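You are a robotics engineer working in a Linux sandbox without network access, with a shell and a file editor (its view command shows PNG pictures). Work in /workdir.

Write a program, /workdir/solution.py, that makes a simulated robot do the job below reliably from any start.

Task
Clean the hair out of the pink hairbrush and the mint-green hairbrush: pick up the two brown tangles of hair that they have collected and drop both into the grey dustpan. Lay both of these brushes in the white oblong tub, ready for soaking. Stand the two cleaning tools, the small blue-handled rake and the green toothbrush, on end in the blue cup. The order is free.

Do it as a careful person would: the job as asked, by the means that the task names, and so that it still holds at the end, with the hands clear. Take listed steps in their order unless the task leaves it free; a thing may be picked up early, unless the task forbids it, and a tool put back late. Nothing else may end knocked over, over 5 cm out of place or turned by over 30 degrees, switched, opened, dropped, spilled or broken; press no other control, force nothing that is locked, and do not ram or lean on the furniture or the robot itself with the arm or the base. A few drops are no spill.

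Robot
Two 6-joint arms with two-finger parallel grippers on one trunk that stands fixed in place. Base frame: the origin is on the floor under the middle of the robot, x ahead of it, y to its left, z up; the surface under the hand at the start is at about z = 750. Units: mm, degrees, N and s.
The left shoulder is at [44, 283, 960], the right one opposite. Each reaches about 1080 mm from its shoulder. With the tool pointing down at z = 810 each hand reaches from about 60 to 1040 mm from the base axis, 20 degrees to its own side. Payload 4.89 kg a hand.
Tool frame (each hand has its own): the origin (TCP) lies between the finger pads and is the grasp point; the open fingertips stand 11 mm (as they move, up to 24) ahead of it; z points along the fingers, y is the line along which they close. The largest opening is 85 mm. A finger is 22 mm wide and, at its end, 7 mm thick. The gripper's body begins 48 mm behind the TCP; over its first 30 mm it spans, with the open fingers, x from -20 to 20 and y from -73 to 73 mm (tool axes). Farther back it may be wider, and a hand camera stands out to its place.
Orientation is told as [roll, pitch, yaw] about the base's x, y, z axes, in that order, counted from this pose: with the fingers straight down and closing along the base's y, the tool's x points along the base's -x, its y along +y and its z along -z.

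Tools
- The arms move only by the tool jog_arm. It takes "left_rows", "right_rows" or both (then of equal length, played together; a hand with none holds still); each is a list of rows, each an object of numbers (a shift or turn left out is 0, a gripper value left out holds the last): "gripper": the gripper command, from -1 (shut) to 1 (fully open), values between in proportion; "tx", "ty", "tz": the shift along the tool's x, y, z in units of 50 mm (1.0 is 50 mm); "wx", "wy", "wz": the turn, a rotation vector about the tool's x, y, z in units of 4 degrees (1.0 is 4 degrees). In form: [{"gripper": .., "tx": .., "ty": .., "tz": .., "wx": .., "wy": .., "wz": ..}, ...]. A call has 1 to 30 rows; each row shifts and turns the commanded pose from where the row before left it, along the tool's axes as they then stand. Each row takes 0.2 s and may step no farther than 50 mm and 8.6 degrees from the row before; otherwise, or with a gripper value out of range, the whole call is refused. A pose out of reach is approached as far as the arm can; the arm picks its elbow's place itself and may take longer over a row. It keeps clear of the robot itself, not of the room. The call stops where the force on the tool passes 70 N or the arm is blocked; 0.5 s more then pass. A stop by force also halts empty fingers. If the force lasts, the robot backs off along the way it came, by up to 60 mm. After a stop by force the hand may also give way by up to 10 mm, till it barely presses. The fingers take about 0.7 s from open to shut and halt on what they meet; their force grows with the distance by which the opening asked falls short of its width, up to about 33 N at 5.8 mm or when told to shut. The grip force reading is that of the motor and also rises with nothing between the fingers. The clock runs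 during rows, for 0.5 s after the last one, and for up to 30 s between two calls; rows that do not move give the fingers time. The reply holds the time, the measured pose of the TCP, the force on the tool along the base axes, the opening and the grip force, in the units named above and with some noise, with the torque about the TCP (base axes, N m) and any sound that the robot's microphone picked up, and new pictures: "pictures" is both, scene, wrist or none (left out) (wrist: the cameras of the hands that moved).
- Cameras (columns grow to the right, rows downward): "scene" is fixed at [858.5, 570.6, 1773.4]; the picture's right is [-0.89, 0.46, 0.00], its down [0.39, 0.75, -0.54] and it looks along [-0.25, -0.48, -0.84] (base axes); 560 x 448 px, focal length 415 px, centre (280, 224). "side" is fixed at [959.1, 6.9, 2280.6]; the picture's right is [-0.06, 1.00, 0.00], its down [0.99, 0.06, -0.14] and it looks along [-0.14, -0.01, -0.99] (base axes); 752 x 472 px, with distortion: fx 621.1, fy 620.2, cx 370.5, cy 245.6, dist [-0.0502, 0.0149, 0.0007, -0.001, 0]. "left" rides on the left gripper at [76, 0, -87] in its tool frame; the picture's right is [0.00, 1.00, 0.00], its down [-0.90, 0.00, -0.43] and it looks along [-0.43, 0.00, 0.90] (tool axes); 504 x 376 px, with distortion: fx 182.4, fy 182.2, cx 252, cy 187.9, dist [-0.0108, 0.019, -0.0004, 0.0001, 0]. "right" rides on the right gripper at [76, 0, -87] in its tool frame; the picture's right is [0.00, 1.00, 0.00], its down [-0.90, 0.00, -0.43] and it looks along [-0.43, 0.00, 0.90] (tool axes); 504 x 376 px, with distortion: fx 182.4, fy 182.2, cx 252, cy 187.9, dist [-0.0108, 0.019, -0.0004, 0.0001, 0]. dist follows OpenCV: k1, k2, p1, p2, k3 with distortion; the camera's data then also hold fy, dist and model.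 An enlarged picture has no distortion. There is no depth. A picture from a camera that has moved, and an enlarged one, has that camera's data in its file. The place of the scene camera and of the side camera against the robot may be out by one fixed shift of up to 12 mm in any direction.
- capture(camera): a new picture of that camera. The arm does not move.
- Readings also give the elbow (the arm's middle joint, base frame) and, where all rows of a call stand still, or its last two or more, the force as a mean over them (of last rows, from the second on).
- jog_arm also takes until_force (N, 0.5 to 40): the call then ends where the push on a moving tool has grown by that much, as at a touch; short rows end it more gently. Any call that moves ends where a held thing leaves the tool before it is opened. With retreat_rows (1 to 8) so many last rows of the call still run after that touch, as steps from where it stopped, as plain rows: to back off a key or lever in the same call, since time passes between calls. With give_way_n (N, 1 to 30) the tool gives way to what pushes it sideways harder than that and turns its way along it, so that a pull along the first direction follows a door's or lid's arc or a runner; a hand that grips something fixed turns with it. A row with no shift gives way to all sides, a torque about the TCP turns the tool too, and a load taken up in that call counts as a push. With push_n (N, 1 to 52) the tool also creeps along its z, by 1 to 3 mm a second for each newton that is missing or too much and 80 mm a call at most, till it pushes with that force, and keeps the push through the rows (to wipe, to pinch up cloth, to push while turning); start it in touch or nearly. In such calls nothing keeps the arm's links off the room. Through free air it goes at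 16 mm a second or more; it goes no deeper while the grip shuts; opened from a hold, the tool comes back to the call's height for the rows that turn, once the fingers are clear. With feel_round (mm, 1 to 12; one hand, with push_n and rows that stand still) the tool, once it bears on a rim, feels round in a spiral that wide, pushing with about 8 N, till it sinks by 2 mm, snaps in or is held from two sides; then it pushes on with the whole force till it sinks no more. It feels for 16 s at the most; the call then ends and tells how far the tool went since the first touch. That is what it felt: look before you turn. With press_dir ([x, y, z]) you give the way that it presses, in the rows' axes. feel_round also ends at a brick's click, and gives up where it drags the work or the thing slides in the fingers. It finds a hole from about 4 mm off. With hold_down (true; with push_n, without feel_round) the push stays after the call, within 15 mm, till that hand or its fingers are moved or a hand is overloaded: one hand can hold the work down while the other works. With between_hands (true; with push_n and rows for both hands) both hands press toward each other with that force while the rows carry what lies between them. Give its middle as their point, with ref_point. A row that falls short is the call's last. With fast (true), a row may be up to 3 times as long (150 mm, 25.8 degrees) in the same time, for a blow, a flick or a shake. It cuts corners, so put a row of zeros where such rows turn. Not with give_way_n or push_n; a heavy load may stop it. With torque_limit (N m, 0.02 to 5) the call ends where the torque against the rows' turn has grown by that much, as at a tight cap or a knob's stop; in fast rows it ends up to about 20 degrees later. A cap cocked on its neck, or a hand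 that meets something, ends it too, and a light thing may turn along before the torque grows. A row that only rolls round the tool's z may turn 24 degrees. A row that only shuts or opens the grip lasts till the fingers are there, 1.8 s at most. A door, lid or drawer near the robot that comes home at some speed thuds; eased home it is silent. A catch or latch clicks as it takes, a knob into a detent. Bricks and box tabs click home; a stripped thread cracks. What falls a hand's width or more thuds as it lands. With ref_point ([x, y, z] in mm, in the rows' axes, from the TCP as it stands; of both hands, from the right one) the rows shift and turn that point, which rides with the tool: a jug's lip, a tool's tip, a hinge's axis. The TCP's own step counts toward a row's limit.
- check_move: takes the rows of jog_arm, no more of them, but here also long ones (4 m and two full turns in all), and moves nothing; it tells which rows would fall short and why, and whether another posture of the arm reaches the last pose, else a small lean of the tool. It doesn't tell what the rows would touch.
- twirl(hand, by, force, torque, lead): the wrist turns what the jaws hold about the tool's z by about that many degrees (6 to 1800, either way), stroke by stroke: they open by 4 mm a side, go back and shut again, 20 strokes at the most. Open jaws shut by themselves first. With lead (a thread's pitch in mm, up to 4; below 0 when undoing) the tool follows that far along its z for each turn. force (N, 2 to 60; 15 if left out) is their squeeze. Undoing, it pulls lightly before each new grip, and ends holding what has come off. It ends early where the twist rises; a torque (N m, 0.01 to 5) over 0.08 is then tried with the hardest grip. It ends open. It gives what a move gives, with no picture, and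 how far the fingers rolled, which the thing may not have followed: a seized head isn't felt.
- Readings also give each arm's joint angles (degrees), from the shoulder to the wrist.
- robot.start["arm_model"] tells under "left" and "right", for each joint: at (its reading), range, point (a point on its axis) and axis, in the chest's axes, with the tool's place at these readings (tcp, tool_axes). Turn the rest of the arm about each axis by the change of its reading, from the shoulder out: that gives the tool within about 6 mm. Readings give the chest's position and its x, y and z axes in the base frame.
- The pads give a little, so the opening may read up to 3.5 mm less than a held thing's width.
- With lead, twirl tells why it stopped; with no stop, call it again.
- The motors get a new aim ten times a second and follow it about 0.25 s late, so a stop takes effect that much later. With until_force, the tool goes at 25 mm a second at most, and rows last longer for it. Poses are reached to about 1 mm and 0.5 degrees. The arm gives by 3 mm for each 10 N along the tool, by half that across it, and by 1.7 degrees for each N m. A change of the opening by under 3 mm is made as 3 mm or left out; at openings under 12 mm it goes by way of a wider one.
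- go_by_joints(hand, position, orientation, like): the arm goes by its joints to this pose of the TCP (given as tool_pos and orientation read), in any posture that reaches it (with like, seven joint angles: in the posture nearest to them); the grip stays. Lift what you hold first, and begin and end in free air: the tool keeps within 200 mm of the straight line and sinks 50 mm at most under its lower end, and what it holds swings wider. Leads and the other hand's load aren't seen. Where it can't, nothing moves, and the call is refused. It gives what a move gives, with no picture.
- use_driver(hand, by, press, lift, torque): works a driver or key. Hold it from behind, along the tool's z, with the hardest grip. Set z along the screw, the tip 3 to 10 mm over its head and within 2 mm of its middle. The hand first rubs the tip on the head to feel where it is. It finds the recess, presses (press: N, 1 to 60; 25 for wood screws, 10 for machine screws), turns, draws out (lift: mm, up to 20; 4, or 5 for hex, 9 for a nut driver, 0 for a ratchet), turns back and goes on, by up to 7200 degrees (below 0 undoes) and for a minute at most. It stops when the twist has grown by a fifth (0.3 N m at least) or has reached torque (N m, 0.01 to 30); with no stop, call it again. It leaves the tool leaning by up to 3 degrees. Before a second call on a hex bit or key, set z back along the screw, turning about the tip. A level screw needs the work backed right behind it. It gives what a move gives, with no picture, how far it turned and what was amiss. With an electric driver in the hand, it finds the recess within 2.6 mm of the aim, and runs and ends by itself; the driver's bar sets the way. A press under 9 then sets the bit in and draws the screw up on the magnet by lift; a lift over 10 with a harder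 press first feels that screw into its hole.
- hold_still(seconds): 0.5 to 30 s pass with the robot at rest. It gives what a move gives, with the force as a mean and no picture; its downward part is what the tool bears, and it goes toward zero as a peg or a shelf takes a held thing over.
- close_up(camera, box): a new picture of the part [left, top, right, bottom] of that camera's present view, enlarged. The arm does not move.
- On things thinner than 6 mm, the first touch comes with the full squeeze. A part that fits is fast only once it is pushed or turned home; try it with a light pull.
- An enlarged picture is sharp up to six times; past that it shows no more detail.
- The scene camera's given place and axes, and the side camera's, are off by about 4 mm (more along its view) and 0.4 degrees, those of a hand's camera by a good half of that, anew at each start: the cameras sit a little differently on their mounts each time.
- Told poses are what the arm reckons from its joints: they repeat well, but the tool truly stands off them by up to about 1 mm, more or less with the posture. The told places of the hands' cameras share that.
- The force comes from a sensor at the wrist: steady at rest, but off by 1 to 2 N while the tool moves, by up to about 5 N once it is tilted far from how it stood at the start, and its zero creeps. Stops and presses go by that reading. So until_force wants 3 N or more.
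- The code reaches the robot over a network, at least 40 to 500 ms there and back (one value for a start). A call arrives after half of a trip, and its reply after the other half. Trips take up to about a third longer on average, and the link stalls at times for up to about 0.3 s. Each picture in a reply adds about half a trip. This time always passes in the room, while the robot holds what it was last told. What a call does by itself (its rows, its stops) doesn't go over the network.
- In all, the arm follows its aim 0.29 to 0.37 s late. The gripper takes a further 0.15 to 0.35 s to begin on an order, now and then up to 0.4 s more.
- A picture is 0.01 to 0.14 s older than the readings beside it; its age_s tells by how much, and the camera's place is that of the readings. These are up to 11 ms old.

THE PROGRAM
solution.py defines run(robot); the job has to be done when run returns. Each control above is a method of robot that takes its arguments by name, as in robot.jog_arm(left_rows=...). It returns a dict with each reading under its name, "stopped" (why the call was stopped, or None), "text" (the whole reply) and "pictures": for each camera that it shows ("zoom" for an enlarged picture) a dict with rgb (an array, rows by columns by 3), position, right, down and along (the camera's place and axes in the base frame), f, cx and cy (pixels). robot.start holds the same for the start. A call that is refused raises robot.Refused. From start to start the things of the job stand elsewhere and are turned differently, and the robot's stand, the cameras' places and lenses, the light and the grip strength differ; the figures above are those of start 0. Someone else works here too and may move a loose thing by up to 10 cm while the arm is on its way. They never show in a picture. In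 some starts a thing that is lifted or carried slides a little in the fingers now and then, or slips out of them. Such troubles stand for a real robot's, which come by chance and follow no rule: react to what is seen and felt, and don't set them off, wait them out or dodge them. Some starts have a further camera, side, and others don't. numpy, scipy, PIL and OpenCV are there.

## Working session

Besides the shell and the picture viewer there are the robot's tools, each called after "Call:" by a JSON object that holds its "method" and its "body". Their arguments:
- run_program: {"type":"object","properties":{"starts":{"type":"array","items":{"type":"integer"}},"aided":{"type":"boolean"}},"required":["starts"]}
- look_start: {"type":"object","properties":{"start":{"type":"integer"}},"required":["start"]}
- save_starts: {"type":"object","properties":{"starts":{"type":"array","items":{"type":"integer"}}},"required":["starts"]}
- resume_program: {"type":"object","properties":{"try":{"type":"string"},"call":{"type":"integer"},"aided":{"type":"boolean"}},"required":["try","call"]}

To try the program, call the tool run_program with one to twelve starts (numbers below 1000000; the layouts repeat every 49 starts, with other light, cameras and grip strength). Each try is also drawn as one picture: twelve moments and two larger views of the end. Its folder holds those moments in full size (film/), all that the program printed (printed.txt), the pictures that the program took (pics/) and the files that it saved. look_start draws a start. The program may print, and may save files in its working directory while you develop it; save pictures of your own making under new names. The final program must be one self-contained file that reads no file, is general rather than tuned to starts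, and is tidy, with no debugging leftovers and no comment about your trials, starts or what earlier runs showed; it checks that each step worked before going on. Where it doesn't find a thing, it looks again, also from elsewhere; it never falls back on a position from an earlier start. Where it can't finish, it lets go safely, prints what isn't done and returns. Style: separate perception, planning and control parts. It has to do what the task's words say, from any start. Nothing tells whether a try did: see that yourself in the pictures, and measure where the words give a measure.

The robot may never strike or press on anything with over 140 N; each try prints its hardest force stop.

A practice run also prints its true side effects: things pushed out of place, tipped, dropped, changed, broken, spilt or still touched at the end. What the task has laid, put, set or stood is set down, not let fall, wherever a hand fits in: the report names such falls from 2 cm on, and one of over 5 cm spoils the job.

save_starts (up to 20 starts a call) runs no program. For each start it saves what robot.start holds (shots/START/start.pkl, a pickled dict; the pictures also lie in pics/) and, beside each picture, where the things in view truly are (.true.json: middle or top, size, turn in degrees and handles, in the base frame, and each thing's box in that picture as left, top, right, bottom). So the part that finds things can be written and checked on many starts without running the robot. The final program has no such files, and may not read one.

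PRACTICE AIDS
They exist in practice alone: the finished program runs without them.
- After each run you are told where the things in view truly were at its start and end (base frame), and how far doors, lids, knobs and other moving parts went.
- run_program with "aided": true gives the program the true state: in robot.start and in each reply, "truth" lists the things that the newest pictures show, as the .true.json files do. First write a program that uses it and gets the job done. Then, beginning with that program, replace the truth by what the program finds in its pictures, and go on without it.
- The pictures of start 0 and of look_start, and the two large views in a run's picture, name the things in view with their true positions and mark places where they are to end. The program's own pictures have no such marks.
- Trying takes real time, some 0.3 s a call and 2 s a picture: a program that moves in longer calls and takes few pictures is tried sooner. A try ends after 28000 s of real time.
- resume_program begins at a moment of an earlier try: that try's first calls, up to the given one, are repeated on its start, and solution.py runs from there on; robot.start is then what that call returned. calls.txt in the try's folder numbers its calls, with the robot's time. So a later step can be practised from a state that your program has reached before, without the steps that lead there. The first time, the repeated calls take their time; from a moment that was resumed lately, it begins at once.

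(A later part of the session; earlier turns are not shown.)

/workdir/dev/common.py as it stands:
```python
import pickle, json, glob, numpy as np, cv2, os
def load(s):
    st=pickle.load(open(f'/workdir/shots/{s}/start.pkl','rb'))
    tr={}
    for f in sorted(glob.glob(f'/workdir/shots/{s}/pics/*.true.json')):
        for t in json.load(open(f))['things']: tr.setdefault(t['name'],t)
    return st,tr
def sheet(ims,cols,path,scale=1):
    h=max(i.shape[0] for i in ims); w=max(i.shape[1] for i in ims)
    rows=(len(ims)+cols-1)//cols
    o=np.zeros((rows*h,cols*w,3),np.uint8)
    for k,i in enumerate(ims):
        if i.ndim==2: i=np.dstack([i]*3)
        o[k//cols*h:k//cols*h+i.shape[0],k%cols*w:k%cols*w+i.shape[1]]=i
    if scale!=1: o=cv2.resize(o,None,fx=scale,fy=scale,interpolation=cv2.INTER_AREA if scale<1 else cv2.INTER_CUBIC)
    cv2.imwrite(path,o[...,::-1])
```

Call:
{"method": "run_program", "body": {"starts": [0,1,2,3,4,5,6,7,8,9,10,11], "aided": true}}

```text
start 0: the program ran to its end; ended at 5 s after 6 calls; force stops 0; side effects: none; picture: runs/005_start0/film.png
truly, at the start (base frame, mm): round hair tangle middle [908.0, -377.0, 781.0]; dustpan middle [547.0, -15.0, 782.0], turned -3.0 degrees; long hair tangle middle [874.0, -37.0, 794.0]; pink hairbrush middle [820.0, -348.0, 764.0], turned -19.0 degrees; soaking tub top [832.0, 279.0, 753.0], turned -45.0 degrees; mint hairbrush middle [852.0, -16.0, 764.0], turned -33.0 degrees; brush-cleaning rake middle [485.0, 385.0, 757.0], turned 32.0 degrees; plastic cup middle [1047.0, -305.0, 800.0], turned 63.0 degrees; old toothbrush middle [516.0, 304.0, 758.0], turned -171.0 degrees
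truly, at the end (base frame, mm): round hair tangle middle [908.0, -377.0, 781.0]; dustpan middle [547.0, -15.0, 782.0], turned -3.0 degrees; long hair tangle middle [874.0, -37.0, 794.0]; pink hairbrush middle [820.0, -348.0, 764.0], turned -19.0 degrees; soaking tub top [832.0, 279.0, 753.0], turned -45.0 degrees; mint hairbrush middle [852.0, -16.0, 764.0], turned -33.0 degrees; brush-cleaning rake middle [485.0, 385.0, 757.0], turned 32.0 degrees; plastic cup middle [1047.0, -305.0, 800.0], turned 63.0 degrees; old toothbrush middle [516.0, 304.0, 758.0], turned -171.0 degrees
1.7379355430603027
3.7265710830688477
6.275951862335205
7.9284987449646

start 1: the program ran to its end; ended at 5 s after 6 calls; force stops 0; side effects: none; picture: runs/005_start1/film.png
truly, at the start (base frame, mm): round hair tangle middle [1080.0, -340.0, 781.0]; dustpan middle [580.0, -62.0, 782.0], turned -90.0 degrees; long hair tangle middle [894.0, 8.0, 794.0]; pink hairbrush middle [1037.0, -258.0, 764.0], turned -63.0 degrees; soaking tub top [840.0, 380.0, 753.0], turned 54.0 degrees; mint hairbrush middle [864.0, -3.0, 764.0], turned 30.0 degrees; brush-cleaning rake middle [533.0, 399.0, 757.0], turned -149.0 degrees; plastic cup middle [885.0, -268.0, 800.0], turned 180.0 degrees; old toothbrush middle [476.0, 181.0, 758.0], turned -2.0 degrees
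truly, at the end (base frame, mm): round hair tangle middle [1080.0, -340.0, 781.0]; dustpan middle [580.0, -62.0, 782.0], turned -90.0 degrees; long hair tangle middle [894.0, 8.0, 794.0]; pink hairbrush middle [1037.0, -258.0, 764.0], turned -63.0 degrees; soaking tub top [840.0, 380.0, 753.0], turned 54.0 degrees; mint hairbrush middle [864.0, -3.0, 764.0], turned 30.0 degrees; brush-cleaning rake middle [533.0, 399.0, 757.0], turned -149.0 degrees; plastic cup middle [885.0, -268.0, 800.0], turned 180.0 degrees; old toothbrush middle [476.0, 181.0, 758.0], turned -2.0 degrees
1.5753014087677002
4.017714977264404
6.786583423614502
8.42863154411316

start 2: the program ran to its end; ended at 5 s after 6 calls; force stops 0; side effects: none; picture: runs/005_start2/film.png
truly, at the start (base frame, mm): round hair tangle middle [860.0, -234.0, 781.0]; dustpan middle [418.0, -332.0, 782.0], turned 1.0 degrees; long hair tangle middle [808.0, -55.0, 794.0]; pink hairbrush middle [770.0, -256.0, 764.0], turned 12.0 degrees; soaking tub top [480.0, -43.0, 753.0], turned -29.0 degrees; mint hairbrush middle [834.0, -73.0, 764.0], turned 156.0 degrees; brush-cleaning rake middle [505.0, 271.0, 757.0], turned -96.0 degrees; plastic cup middle [774.0, -378.0, 800.0], turned -80.0 degrees; old toothbrush middle [348.0, 204.0, 758.0], turned 34.0 degrees; soaking tub middle [480.0, -43.0, 787.0], turned -29.0 degrees
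truly, at the end (base frame, mm): round hair tangle middle [860.0, -234.0, 781.0]; dustpan middle [418.0, -332.0, 782.0], turned 1.0 degrees; long hair tangle middle [808.0, -55.0, 794.0]; pink hairbrush middle [770.0, -256.0, 764.0], turned 12.0 degrees; soaking tub top [480.0, -43.0, 753.0], turned -29.0 degrees; mint hairbrush middle [834.0, -73.0, 764.0], turned 156.0 degrees; brush-cleaning rake middle [505.0, 271.0, 757.0], turned -96.0 degrees; plastic cup middle [774.0, -378.0, 800.0], turned -80.0 degrees; old toothbrush middle [348.0, 204.0, 758.0], turned 34.0 degrees
2.4537534713745117
4.443173408508301
6.5956199169158936
8.142449617385864

start 3: the program ran to its end; ended at 8 s after 6 calls; force stops 0; side effects: none; picture: runs/005_start3/film.png
truly, at the start (base frame, mm): round hair tangle middle [1070.0, -189.0, 781.0]; dustpan middle [580.0, -62.0, 782.0], turned -90.0 degrees; long hair tangle middle [1054.0, 152.0, 794.0]; pink hairbrush middle [1077.0, -97.0, 764.0], turned -96.0 degrees; soaking tub top [725.0, 326.0, 753.0], turned 177.0 degrees; mint hairbrush middle [1025.0, 139.0, 764.0], turned 35.0 degrees; brush-cleaning rake middle [489.0, 354.0, 757.0], turned -161.0 degrees; plastic cup middle [742.0, -324.0, 800.0], turned 175.0 degrees; old toothbrush middle [475.0, 135.0, 758.0], turned 1.0 degrees; soaking tub middle [725.0, 326.0, 787.0], turned 177.0 degrees
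truly, at the end (base frame, mm): round hair tangle middle [1070.0, -189.0, 781.0]; dustpan middle [580.0, -62.0, 782.0], turned -90.0 degrees; long hair tangle middle [1054.0, 152.0, 794.0]; pink hairbrush middle [1077.0, -97.0, 764.0], turned -96.0 degrees; soaking tub top [725.0, 326.0, 753.0], turned 177.0 degrees; mint hairbrush middle [1025.0, 139.0, 764.0], turned 35.0 degrees; brush-cleaning rake middle [489.0, 354.0, 757.0], turned -161.0 degrees; plastic cup middle [742.0, -324.0, 800.0], turned 175.0 degrees; old toothbrush middle [475.0, 135.0, 758.0], turned 1.0 degrees
1.7164382934570312
4.3405351638793945
7.506673336029053
10.164859771728516

start 4: the program ran to its end; ended at 4 s after 6 calls; force stops 0; side effects: none; picture: runs/005_start4/film.png
truly, at the start (base frame, mm): round hair tangle middle [663.0, -370.0, 781.0]; dustpan middle [380.0, -12.0, 782.0], turned -90.0 degrees; long hair tangle middle [774.0, 67.0, 794.0]; pink hairbrush middle [696.0, -284.0, 764.0], turned -112.0 degrees; soaking tub top [691.0, 301.0, 753.0], turned -180.0 degrees; mint hairbrush middle [772.0, 35.0, 764.0], turned 97.0 degrees; brush-cleaning rake middle [293.0, 280.0, 757.0], turned 10.0 degrees; plastic cup middle [497.0, -251.0, 800.0], turned 128.0 degrees; old toothbrush middle [302.0, 209.0, 758.0], turned -174.0 degrees; soaking tub middle [691.0, 301.0, 787.0], turned -180.0 degrees
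truly, at the end (base frame, mm): round hair tangle middle [663.0, -370.0, 781.0]; dustpan middle [380.0, -12.0, 782.0], turned -90.0 degrees; long hair tangle middle [774.0, 67.0, 794.0]; pink hairbrush middle [696.0, -284.0, 764.0], turned -112.0 degrees; soaking tub top [691.0, 301.0, 753.0], turned -180.0 degrees; mint hairbrush middle [772.0, 35.0, 764.0], turned 97.0 degrees; brush-cleaning rake middle [293.0, 280.0, 757.0], turned 10.0 degrees; plastic cup middle [497.0, -251.0, 800.0], turned 128.0 degrees; old toothbrush middle [302.0, 209.0, 758.0], turned -174.0 degrees
2.854231595993042
4.625125885009766
6.707023620605469
8.211483001708984

start 5: the program ran to its end; ended at 5 s after 6 calls; force stops 0; side effects: none; picture: runs/005_start5/film.png
truly, at the start (base frame, mm): round hair tangle middle [851.0, -209.0, 781.0]; dustpan middle [370.0, -288.0, 782.0], turned -62.0 degrees; long hair tangle middle [788.0, 3.0, 794.0]; pink hairbrush middle [848.0, -301.0, 764.0], turned 87.0 degrees; soaking tub top [540.0, 295.0, 753.0], turned -95.0 degrees; mint hairbrush middle [784.0, 35.0, 764.0], turned -73.0 degrees; brush-cleaning rake middle [319.0, -14.0, 757.0], turned -16.0 degrees; plastic cup middle [649.0, -323.0, 800.0], turned -9.0 degrees; old toothbrush middle [276.0, 212.0, 758.0], turned 8.0 degrees; soaking tub middle [540.0, 295.0, 787.0], turned -95.0 degrees
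truly, at the end (base frame, mm): round hair tangle middle [851.0, -209.0, 781.0]; dustpan middle [370.0, -288.0, 782.0], turned -62.0 degrees; long hair tangle middle [788.0, 3.0, 794.0]; pink hairbrush middle [848.0, -301.0, 764.0], turned 87.0 degrees; soaking tub top [540.0, 295.0, 753.0], turned -95.0 degrees; mint hairbrush middle [784.0, 35.0, 764.0], turned -73.0 degrees; brush-cleaning rake middle [319.0, -14.0, 757.0], turned -16.0 degrees; plastic cup middle [649.0, -323.0, 800.0], turned -9.0 degrees; old toothbrush middle [276.0, 212.0, 758.0], turned 8.0 degrees
2.038794755935669
3.736492872238159
6.498852968215942
7.919282913208008

start 6: the program ran to its end; ended at 7 s after 6 calls; force stops 0; side effects: none; picture: runs/005_start6/film.png
truly, at the start (base frame, mm): round hair tangle middle [777.0, -176.0, 781.0]; dustpan middle [529.0, -1.0, 782.0], turned 82.0 degrees; long hair tangle middle [976.0, 204.0, 794.0]; pink hairbrush middle [848.0, -116.0, 764.0], turned -141.0 degrees; soaking tub top [704.0, 422.0, 753.0], turned -1.0 degrees; mint hairbrush middle [981.0, 235.0, 764.0], turned -87.0 degrees; brush-cleaning rake middle [610.0, 273.0, 757.0], turned 17.0 degrees; plastic cup middle [876.0, -262.0, 800.0], turned -171.0 degrees; old toothbrush middle [472.0, 358.0, 758.0], turned -161.0 degrees; soaking tub middle [704.0, 422.0, 787.0], turned -1.0 degrees
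truly, at the end (base frame, mm): round hair tangle middle [777.0, -176.0, 781.0]; dustpan middle [529.0, -1.0, 782.0], turned 82.0 degrees; long hair tangle middle [976.0, 204.0, 794.0]; pink hairbrush middle [848.0, -116.0, 764.0], turned -141.0 degrees; soaking tub top [704.0, 422.0, 753.0], turned -1.0 degrees; mint hairbrush middle [981.0, 235.0, 764.0], turned -87.0 degrees; brush-cleaning rake middle [610.0, 273.0, 757.0], turned 17.0 degrees; plastic cup middle [876.0, -262.0, 800.0], turned -171.0 degrees; old toothbrush middle [472.0, 358.0, 758.0], turned -161.0 degrees
1.755582332611084
4.274624824523926
6.804283618927002
9.440043210983276

start 7: the program ran to its end; ended at 5 s after 6 calls; force stops 0; side effects: none; picture: runs/005_start7/film.png
truly, at the start (base frame, mm): round hair tangle middle [850.0, -355.0, 781.0]; dustpan middle [558.0, -43.0, 782.0], turned 9.0 degrees; long hair tangle middle [929.0, 15.0, 794.0]; pink hairbrush middle [863.0, -263.0, 764.0], turned -99.0 degrees; soaking tub top [859.0, 463.0, 753.0], turned -40.0 degrees; mint hairbrush middle [908.0, 40.0, 764.0], turned -40.0 degrees; brush-cleaning rake middle [634.0, 371.0, 757.0], turned 69.0 degrees; plastic cup middle [1062.0, -299.0, 800.0], turned -62.0 degrees; old toothbrush middle [701.0, 223.0, 758.0], turned 161.0 degrees
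truly, at the end (base frame, mm): round hair tangle middle [850.0, -355.0, 781.0]; dustpan middle [558.0, -43.0, 782.0], turned 9.0 degrees; long hair tangle middle [929.0, 15.0, 794.0]; pink hairbrush middle [863.0, -263.0, 764.0], turned -99.0 degrees; soaking tub top [859.0, 463.0, 753.0], turned -40.0 degrees; mint hairbrush middle [908.0, 40.0, 764.0], turned -40.0 degrees; brush-cleaning rake middle [634.0, 371.0, 757.0], turned 69.0 degrees; plastic cup middle [1062.0, -299.0, 800.0], turned -62.0 degrees; old toothbrush middle [701.0, 223.0, 758.0], turned 161.0 degrees
1.6596040725708008
3.5640032291412354
6.705695152282715
8.55567193031311

start 8: the program ran to its end; ended at 7 s after 6 calls; force stops 0; side effects: none; picture: runs/005_start8/film.png
truly, at the start (base frame, mm): round hair tangle middle [1106.0, -97.0, 781.0]; dustpan middle [603.0, -127.0, 782.0], turned -120.0 degrees; long hair tangle middle [1062.0, 121.0, 794.0]; pink hairbrush middle [1016.0, -118.0, 764.0], turned 12.0 degrees; soaking tub top [781.0, 282.0, 753.0], turned 82.0 degrees; mint hairbrush middle [1060.0, 89.0, 764.0], turned 96.0 degrees; brush-cleaning rake middle [572.0, 171.0, 757.0], turned 147.0 degrees; plastic cup middle [975.0, -314.0, 800.0], turned -174.0 degrees; old toothbrush middle [543.0, 300.0, 758.0], turned -37.0 degrees; soaking tub middle [781.0, 282.0, 787.0], turned 82.0 degrees
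truly, at the end (base frame, mm): round hair tangle middle [1106.0, -97.0, 781.0]; dustpan middle [603.0, -127.0, 782.0], turned -120.0 degrees; long hair tangle middle [1062.0, 121.0, 794.0]; pink hairbrush middle [1016.0, -118.0, 764.0], turned 12.0 degrees; soaking tub top [781.0, 282.0, 753.0], turned 82.0 degrees; mint hairbrush middle [1060.0, 89.0, 764.0], turned 96.0 degrees; brush-cleaning rake middle [572.0, 171.0, 757.0], turned 147.0 degrees; plastic cup middle [975.0, -314.0, 800.0], turned -174.0 degrees; old toothbrush middle [543.0, 300.0, 758.0], turned -37.0 degrees
1.7953941822052002
4.509798526763916
7.008026599884033
9.68180775642395

start 9: the program ran to its end; ended at 5 s after 6 calls; force stops 0; side effects: none; picture: runs/005_start9/film.png
truly, at the start (base frame, mm): round hair tangle middle [919.0, -112.0, 781.0]; dustpan middle [580.0, -12.0, 782.0], turned -90.0 degrees; long hair tangle middle [1044.0, 138.0, 794.0]; pink hairbrush middle [840.0, -161.0, 764.0], turned 30.0 degrees; soaking tub top [755.0, 318.0, 753.0], turned -1.0 degrees; mint hairbrush middle [1023.0, 114.0, 764.0], turned 60.0 degrees; brush-cleaning rake middle [521.0, 318.0, 757.0], turned -92.0 degrees; plastic cup middle [824.0, -313.0, 800.0], turned 161.0 degrees; old toothbrush middle [444.0, 267.0, 758.0], turned -90.0 degrees; soaking tub middle [755.0, 318.0, 787.0], turned -1.0 degrees
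truly, at the end (base frame, mm): round hair tangle middle [919.0, -112.0, 781.0]; dustpan middle [580.0, -12.0, 782.0], turned -90.0 degrees; long hair tangle middle [1044.0, 138.0, 794.0]; pink hairbrush middle [840.0, -161.0, 764.0], turned 30.0 degrees; soaking tub top [755.0, 318.0, 753.0], turned -1.0 degrees; mint hairbrush middle [1023.0, 114.0, 764.0], turned 60.0 degrees; brush-cleaning rake middle [521.0, 318.0, 757.0], turned -92.0 degrees; plastic cup middle [824.0, -313.0, 800.0], turned 161.0 degrees; old toothbrush middle [444.0, 267.0, 758.0], turned -90.0 degrees
1.607003927230835
3.7901740074157715
6.131704568862915
7.8474791049957275

start 10: the program ran to its end; ended at 5 s after 6 calls; force stops 0; side effects: none; picture: runs/005_start10/film.png
truly, at the start (base frame, mm): round hair tangle middle [694.0, -296.0, 781.0]; dustpan middle [450.0, -90.0, 782.0], turned -173.0 degrees; long hair tangle middle [984.0, -161.0, 794.0]; pink hairbrush middle [602.0, -306.0, 764.0], turned 5.0 degrees; soaking tub top [681.0, 232.0, 753.0], turned -112.0 degrees; mint hairbrush middle [985.0, -129.0, 764.0], turned -82.0 degrees; brush-cleaning rake middle [410.0, 348.0, 757.0], turned -180.0 degrees; plastic cup middle [811.0, -352.0, 800.0], turned 164.0 degrees; old toothbrush middle [412.0, 204.0, 758.0], turned 128.0 degrees; soaking tub middle [681.0, 232.0, 787.0], turned -112.0 degrees
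truly, at the end (base frame, mm): round hair tangle middle [694.0, -296.0, 781.0]; dustpan middle [450.0, -90.0, 782.0], turned -173.0 degrees; long hair tangle middle [984.0, -161.0, 794.0]; pink hairbrush middle [602.0, -306.0, 764.0], turned 5.0 degrees; soaking tub top [681.0, 232.0, 753.0], turned -112.0 degrees; mint hairbrush middle [985.0, -129.0, 764.0], turned -82.0 degrees; brush-cleaning rake middle [410.0, 348.0, 757.0], turned -180.0 degrees; plastic cup middle [811.0, -352.0, 800.0], turned 164.0 degrees; old toothbrush middle [412.0, 204.0, 758.0], turned 128.0 degrees
1.7098405361175537
3.7712182998657227
6.142262935638428
7.773814678192139

start 11: the program ran to its end; ended at 5 s after 6 calls; force stops 0; side effects: none; picture: runs/005_start11/film.png
truly, at the start (base frame, mm): round hair tangle middle [959.0, -140.0, 781.0]; dustpan middle [419.0, -228.0, 782.0], turned 71.0 degrees; long hair tangle middle [823.0, -42.0, 794.0]; pink hairbrush middle [868.0, -157.0, 764.0], turned 10.0 degrees; soaking tub top [693.0, 170.0, 753.0], turned -66.0 degrees; mint hairbrush middle [792.0, -37.0, 764.0], turned 1.0 degrees; brush-cleaning rake middle [453.0, 350.0, 757.0], turned -140.0 degrees; plastic cup middle [787.0, -332.0, 800.0], turned -149.0 degrees; old toothbrush middle [330.0, 145.0, 758.0], turned 0.0 degrees; soaking tub middle [693.0, 170.0, 787.0], turned -66.0 degrees
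truly, at the end (base frame, mm): round hair tangle middle [959.0, -140.0, 781.0]; dustpan middle [419.0, -228.0, 782.0], turned 71.0 degrees; long hair tangle middle [823.0, -42.0, 794.0]; pink hairbrush middle [868.0, -157.0, 764.0], turned 10.0 degrees; soaking tub top [693.0, 170.0, 753.0], turned -66.0 degrees; mint hairbrush middle [792.0, -37.0, 764.0], turned 1.0 degrees; brush-cleaning rake middle [453.0, 350.0, 757.0], turned -140.0 degrees; plastic cup middle [787.0, -332.0, 800.0], turned -149.0 degrees; old toothbrush middle [330.0, 145.0, 758.0], turned 0.0 degrees
2.7148618698120117
4.540634632110596
6.646592140197754
8.283689737319946
```

```bash
cd /workdir; ls runs; cat runs/*start3/printed.txt
```

```text
003_start0
004_start0
005_start0
005_start1
005_start10
005_start11
005_start2
005_start3
005_start4
005_start5
005_start6
005_start7
005_start8
005_start9
1.7164382934570312
4.3405351638793945
7.506673336029053
10.164859771728516
```

```bash
cd /workdir/dev; python3 -c "
from common import *
ims=[]
for s in [2,3,5,8,10]:
    S=pickle.load(open(f'../runs/005_start{s}/shots.pkl','rb'))
    ims+=[S[i]['rgb'] for i in (1,0,3,2)]
sheet([np.clip(i*1.4,0,255).astype(np.uint8) for i in ims],4,'../viz/a.png',0.95)
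"
```

```text
(no output)
```

View /workdir/viz/a.png

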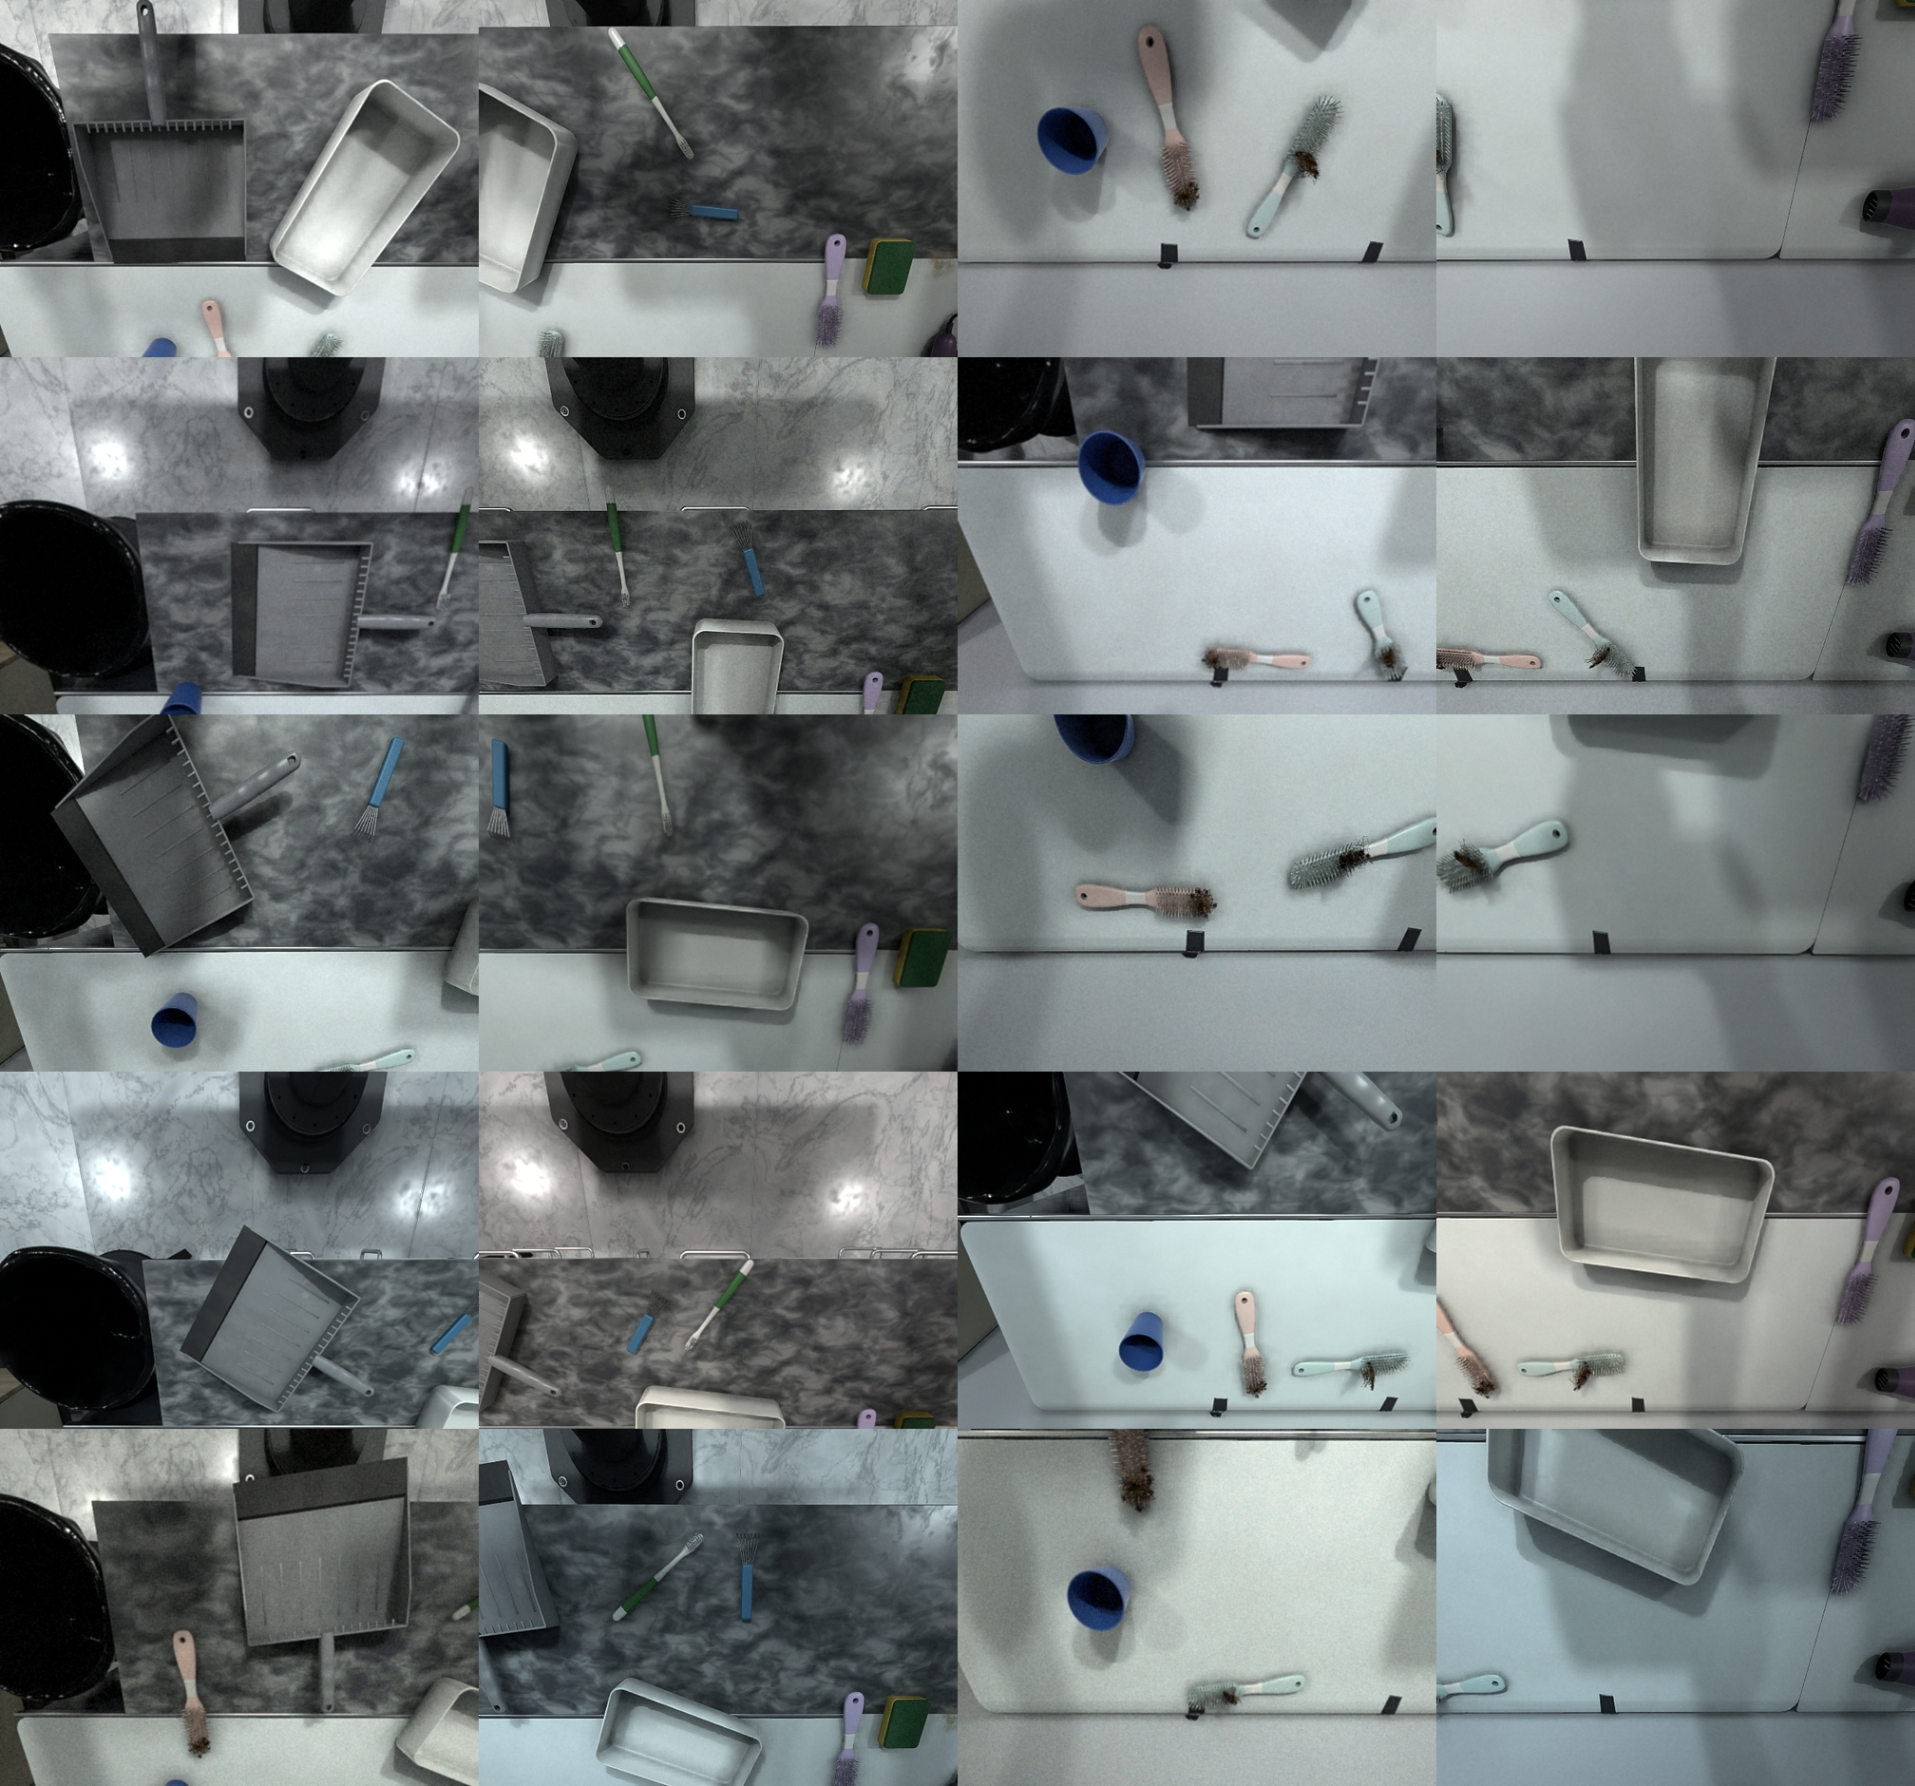

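```bash
cd /workdir/dev; cat >> common.py <<'E'
def proj(p,X):
    d=np.asarray(X,float)-p['position']; z=d@p['along']
    return np.stack([p['cx']+p['f']*(d@p['right'])/z,p['cy']+p['f']*(d@p['down'])/z],-1)
def rect(p,c,yaw,z,L,W,res):
    a=np.radians(yaw); u,v=np.meshgrid(np.arange(-L,L+1e-6,res),np.arange(W,-W-1e-6,-res))
    X=np.dstack([c[0]+u*np.cos(a)-v*np.sin(a),c[1]+u*np.sin(a)+v*np.cos(a),np.full(u.shape,z)])
    m=(proj(p,X)-0.5).astype(np.float32)
    im=p['rgb'].astype(np.float32); im=im/np.median(im.reshape(-1,3)/(im.mean(2).reshape(-1,1)+1e-3),0)
    ok=cv2.remap(np.ones(im.shape[:2],np.float32),m,None,cv2.INTER_LINEAR)
    return cv2.remap(im,m,None,cv2.INTER_CUBIC),ok
def grid(im,L,W,res,step=10):
    im=np.clip(im,0,255).astype(np.uint8).copy()
    for x in range(-L//step*step,L+1,step):
        for y in range(-W//step*step,W+1,step):
            cv2.circle(im,(int(round((x+L)/res)),int(round((W-y)/res))),2 if x%50==0 and y%50==0 else 0,(255,255,0) if (x or y) else (255,0,0),-1)
    return im
E
python3 -c "
from common import *
D=[(pickle.load(open(f'../runs/005_start{s}/shots.pkl','rb')),load(s)[1]) for s in range(12)]
def avg(n,z,L,W,res):
    A=0;N=0
    for S,tr in D:
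        t=tr[n]
        for p in S:
            im,ok=rect(p,t.get('centre',t.get('top')),t['yaw'],750+z,L,W,res)
            if ok.mean()>.8: A=A+im*ok[...,None];N=N+ok[...,None]
    return grid(A/N*1.5,L,W,res)
sheet([avg('dustpan',3,190,140,.42),avg('dustpan',50,190,140,.42),avg('soaking tub',74,190,140,.42),avg('plastic cup',100,190,140,.42)],2,'../viz/a.png')
S=pickle.load(open('../runs/003_start0/shots.pkl','rb'));tr=load(0)[1]
ims=[]
for n,i,z in [('pink hairbrush',6,10),('mint hairbrush',13,10),('old toothbrush',20,6),('brush-cleaning rake',18,10)]:
    ims+=[avg(n,z,125,35,.27),grid(rect(S[i],tr[n]['centre'],tr[n]['yaw'],750+z,125,35,.27)[0]*1.5,125,35,.27)]
sheet(ims,2,'../viz/b.png')
"
```

```text
(no output)
```

View /workdir/viz/a.png

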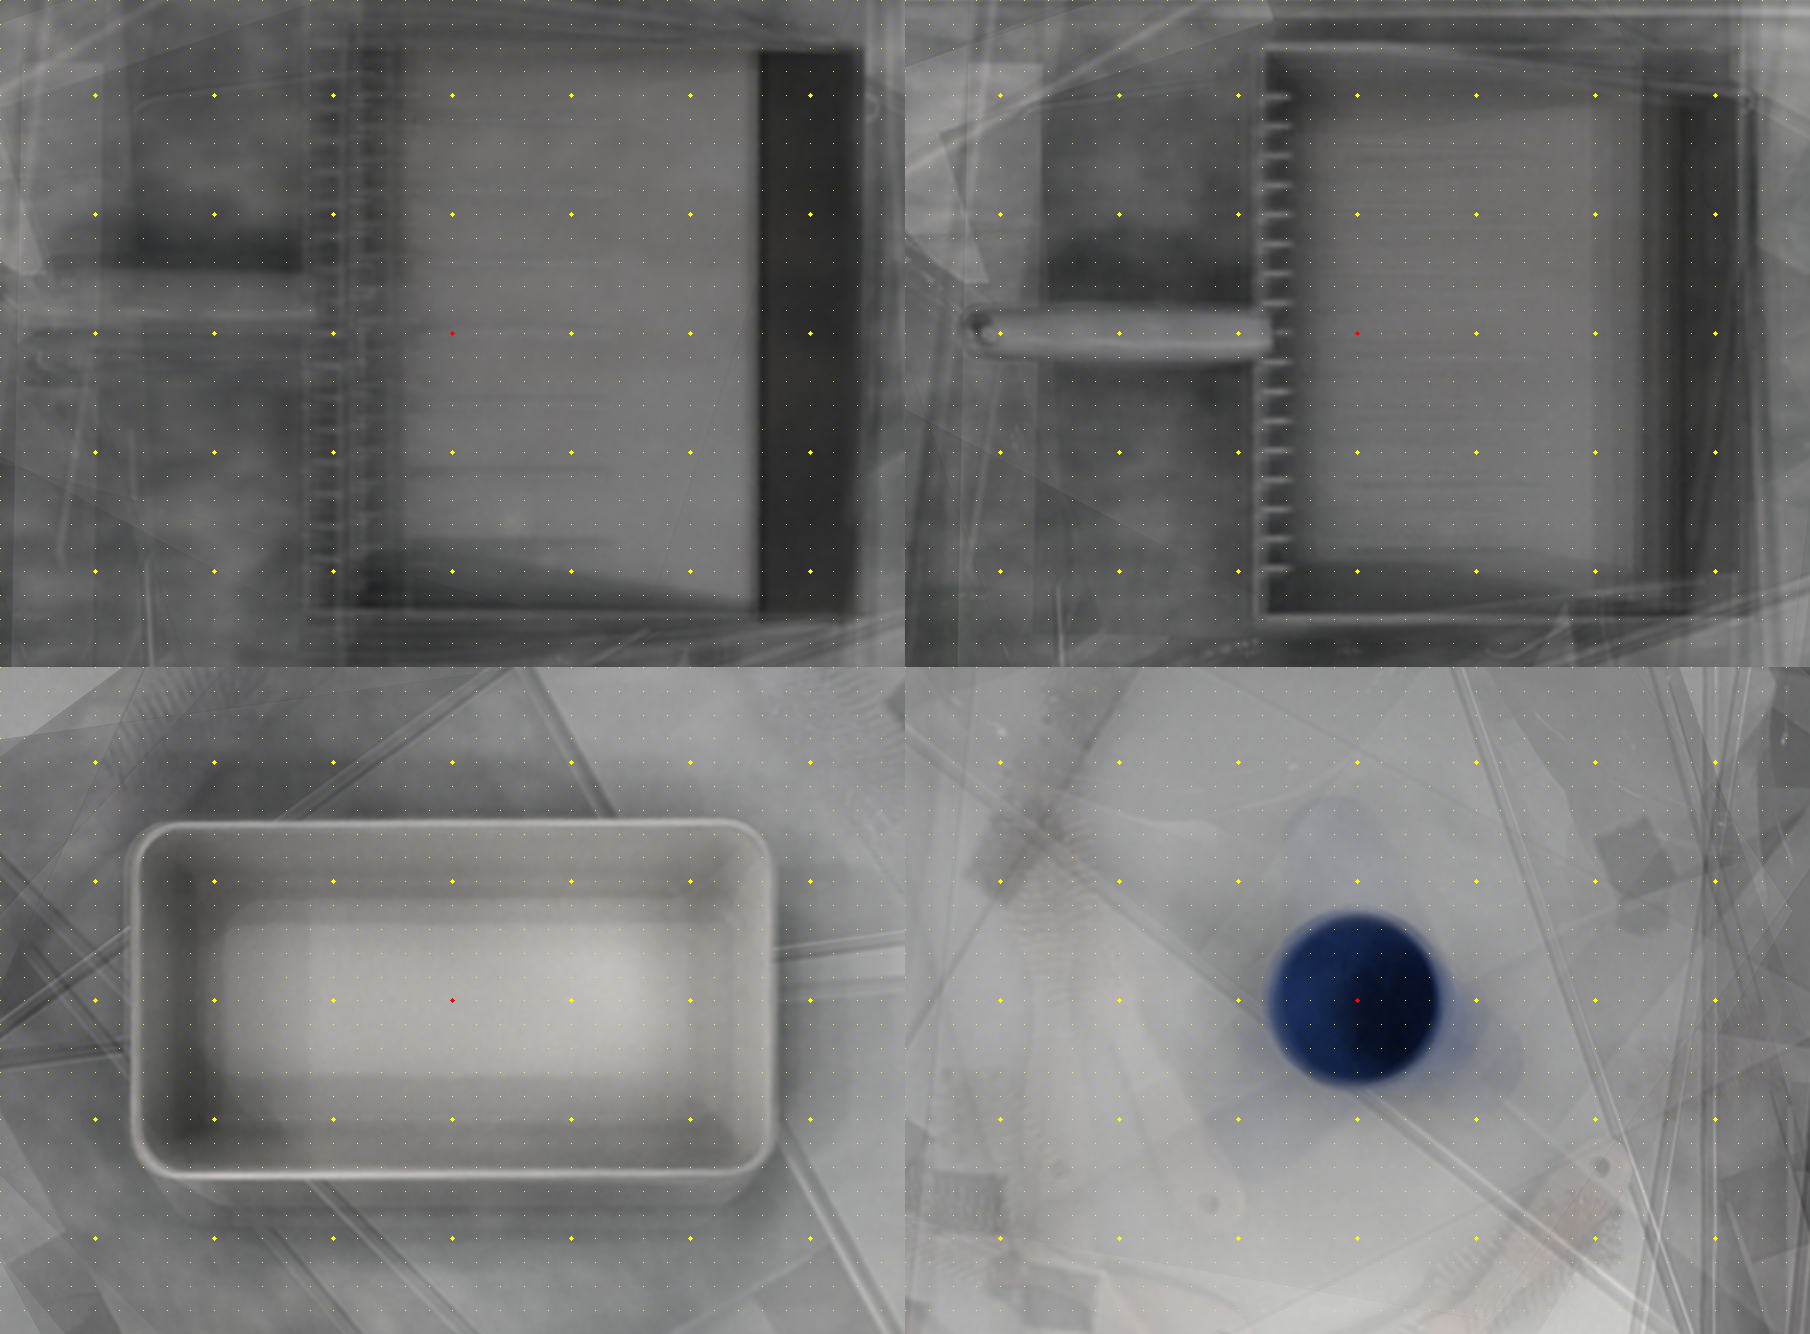

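View /workdir/viz/b.png

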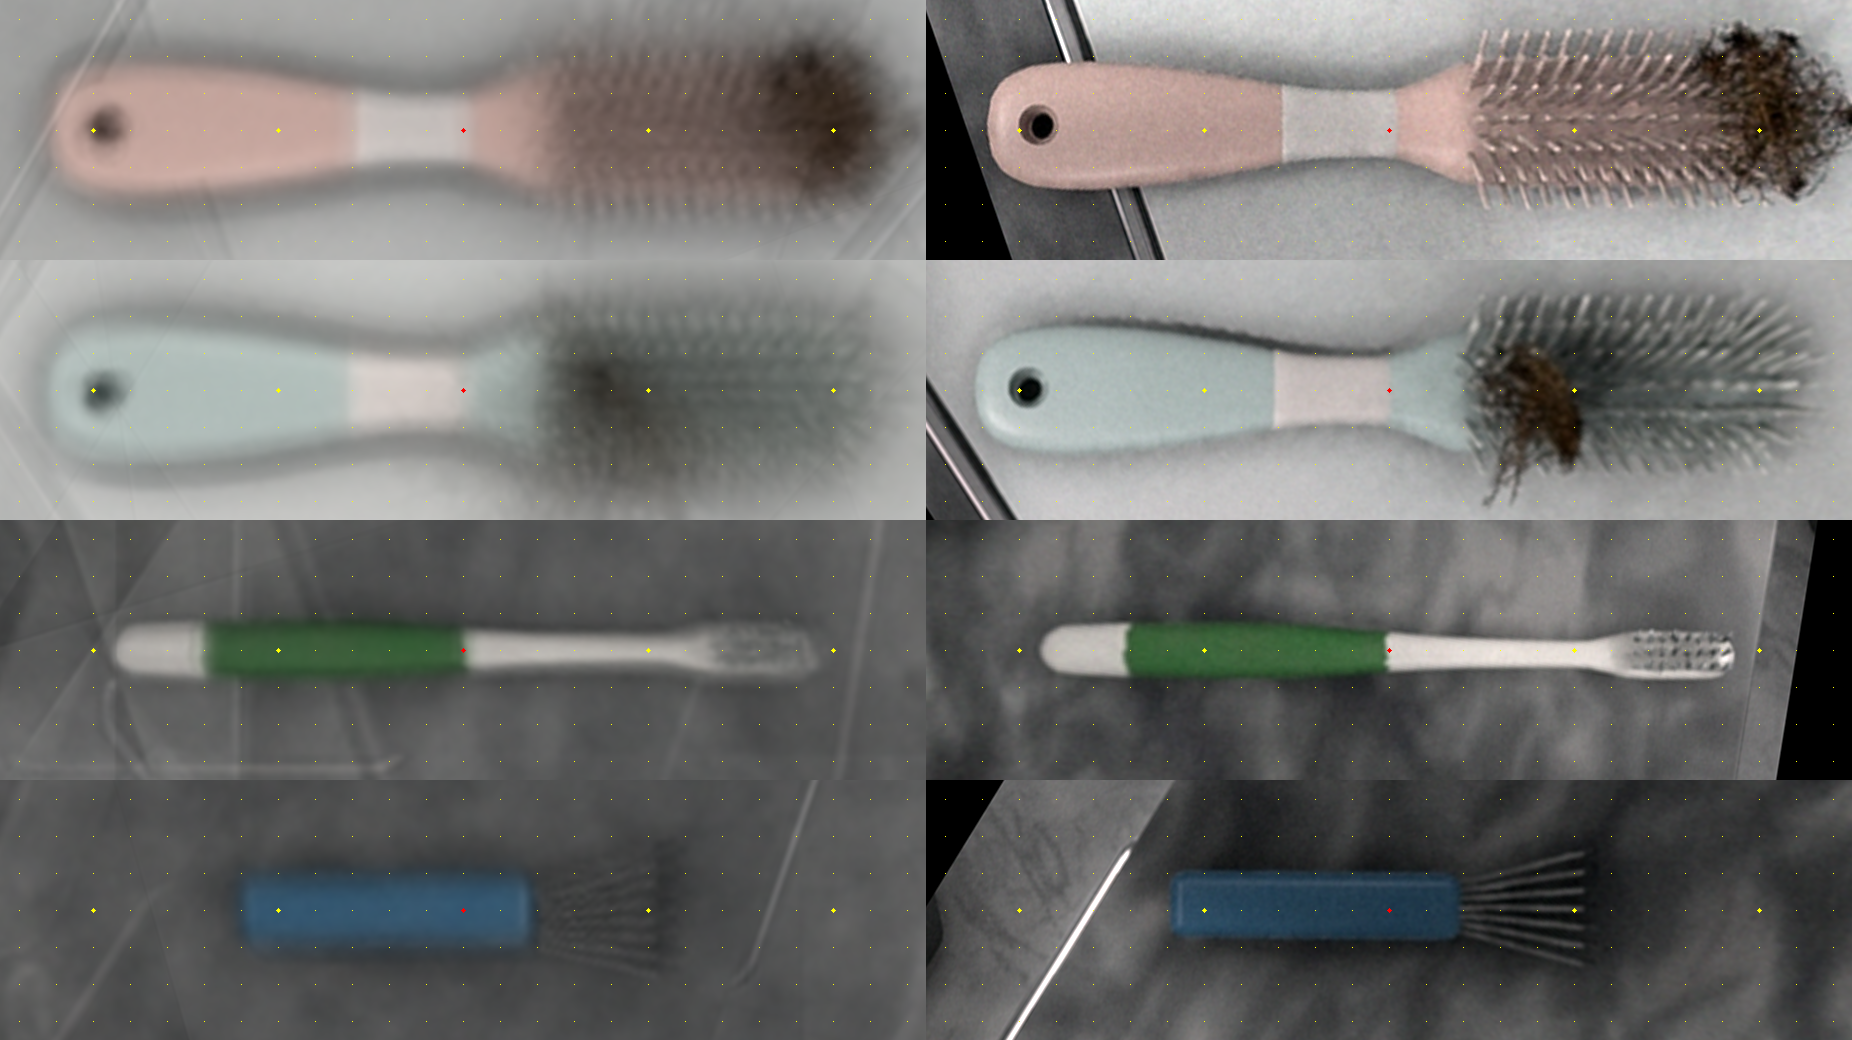

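```bash
cd /workdir/dev; python3 -c "
from common import *
D=[(pickle.load(open(f'../runs/005_start{s}/shots.pkl','rb')),load(s)[1]) for s in range(12)]
parts=[('pink hairbrush',-70,0,12),('pink hairbrush',50,0,15),('pink hairbrush',-15,0,12),('pink hairbrush',-70,40,0),('mint hairbrush',-70,0,12),('mint hairbrush',80,0,15),('mint hairbrush',-15,0,12),('mint hairbrush',-70,40,0),('pink hairbrush',95,0,32),('mint hairbrush',32,-6,44),('old toothbrush',-35,0,7),('old toothbrush',15,0,7),('old toothbrush',15,30,0),('brush-cleaning rake',-20,0,9),('plastic cup',0,0,100),('plastic cup',0,0,30),('dustpan',80,0,3),('dustpan',150,0,3),('soaking tub',0,0,3)]
for n,x,y,z in parts:
    V=[]
    for S,tr in D:
        t=tr[n];c=t.get('centre',t.get('top'));a=np.radians(t['yaw'])
        X=[c[0]+x*np.cos(a)-y*np.sin(a),c[1]+x*np.sin(a)+y*np.cos(a),750+z]
        for p in S:
            u=proj(p,X)
            if 5<u[0]<499 and 5<u[1]<370:
                l=np.log(cv2.GaussianBlur(p['rgb'].astype(np.float32),(0,0),1)+4); ab=l[...,[0,2]]-l[...,[1]]
                ab-=np.median(ab[l[...,1]>np.log(30)],0)
                V.append([*ab[int(u[1]),int(u[0])],np.exp(l[int(u[1]),int(u[0]),1])-4])
    V=np.array(V); print(n,x,y,len(V),'a',np.percentile(V[:,0],[0,50,100]).round(2),'b',np.percentile(V[:,1],[0,50,100]).round(2),'G',np.percentile(V[:,2],[0,50,100]).round())
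ims=[]
for S,tr in D[:6]:
    A=0;N=1e-6
    for p in S:
        im,ok=rect(p,[700,50],0,750,600,800,2); A=A+im*ok[...,None];N=N+ok[...,None]
    ims.append(grid(A/N*1.5,600,800,2,100))
sheet(ims,3,'../viz/a.png')
"
```

```text
pink hairbrush -70 0 17 a [0.16 0.17 0.18] b [-0.07 -0.04 -0.03] G [ 66. 114. 138.]
pink hairbrush 50 0 16 a [0.14 0.16 0.18] b [-0.08 -0.05 -0.01] G [38. 64. 72.]
pink hairbrush -15 0 16 a [0.01 0.03 0.04] b [-0.04 -0.02 -0.01] G [ 97. 131. 155.]
pink hairbrush -70 40 20 a [-0.03 -0.    0.01] b [-0.05 -0.01  0.02] G [ 53. 127. 155.]
mint hairbrush -70 0 25 a [-0.09 -0.07 -0.06] b [-0.04 -0.01  0.  ] G [ 78. 135. 150.]
mint hairbrush 80 0 26 a [-0.09 -0.05  0.05] b [-0.08 -0.03 -0.01] G [44. 70. 99.]
mint hairbrush -15 0 23 a [0.03 0.04 0.05] b [-0.05 -0.02 -0.01] G [109. 138. 151.]
mint hairbrush -70 40 25 a [-0.03 -0.01  0.01] b [-0.04 -0.01  0.01] G [ 80. 134. 154.]
pink hairbrush 95 0 15 a [0.16 0.3  0.48] b [-0.56 -0.31 -0.15] G [ 4. 18. 33.]
mint hairbrush 32 -6 21 a [0.06 0.26 0.45] b [-0.53 -0.33 -0.1 ] G [ 4. 18. 42.]
old toothbrush -35 0 15 a [-0.42 -0.39 -0.27] b [-0.46 -0.42 -0.32] G [38. 64. 86.]
old toothbrush 15 0 15 a [0.   0.02 0.03] b [-0.04 -0.02 -0.01] G [ 82. 112. 147.]
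old toothbrush 15 30 15 a [-0.03 -0.    0.02] b [-0.03  0.    0.04] G [36. 62. 80.]
brush-cleaning rake -20 0 14 a [-0.52 -0.45 -0.2 ] b [0.17 0.23 0.25] G [46. 58. 84.]
plastic cup 0 0 12 a [-0.48 -0.4  -0.12] b [0.57 0.62 0.85] G [ 2.  7. 39.]
plastic cup 0 0 14 a [-0.38 -0.16 -0.04] b [0.28 0.64 0.83] G [ 3.  5. 67.]
dustpan 80 0 16 a [-0.    0.01  0.03] b [-0.03 -0.    0.02] G [57. 78. 89.]
dustpan 150 0 18 a [-0.02  0.01  0.06] b [-0.04 -0.    0.04] G [21. 27. 41.]
soaking tub 0 0 21 a [-0.01  0.    0.03] b [-0.04 -0.02  0.  ] G [ 93. 121. 149.]
```

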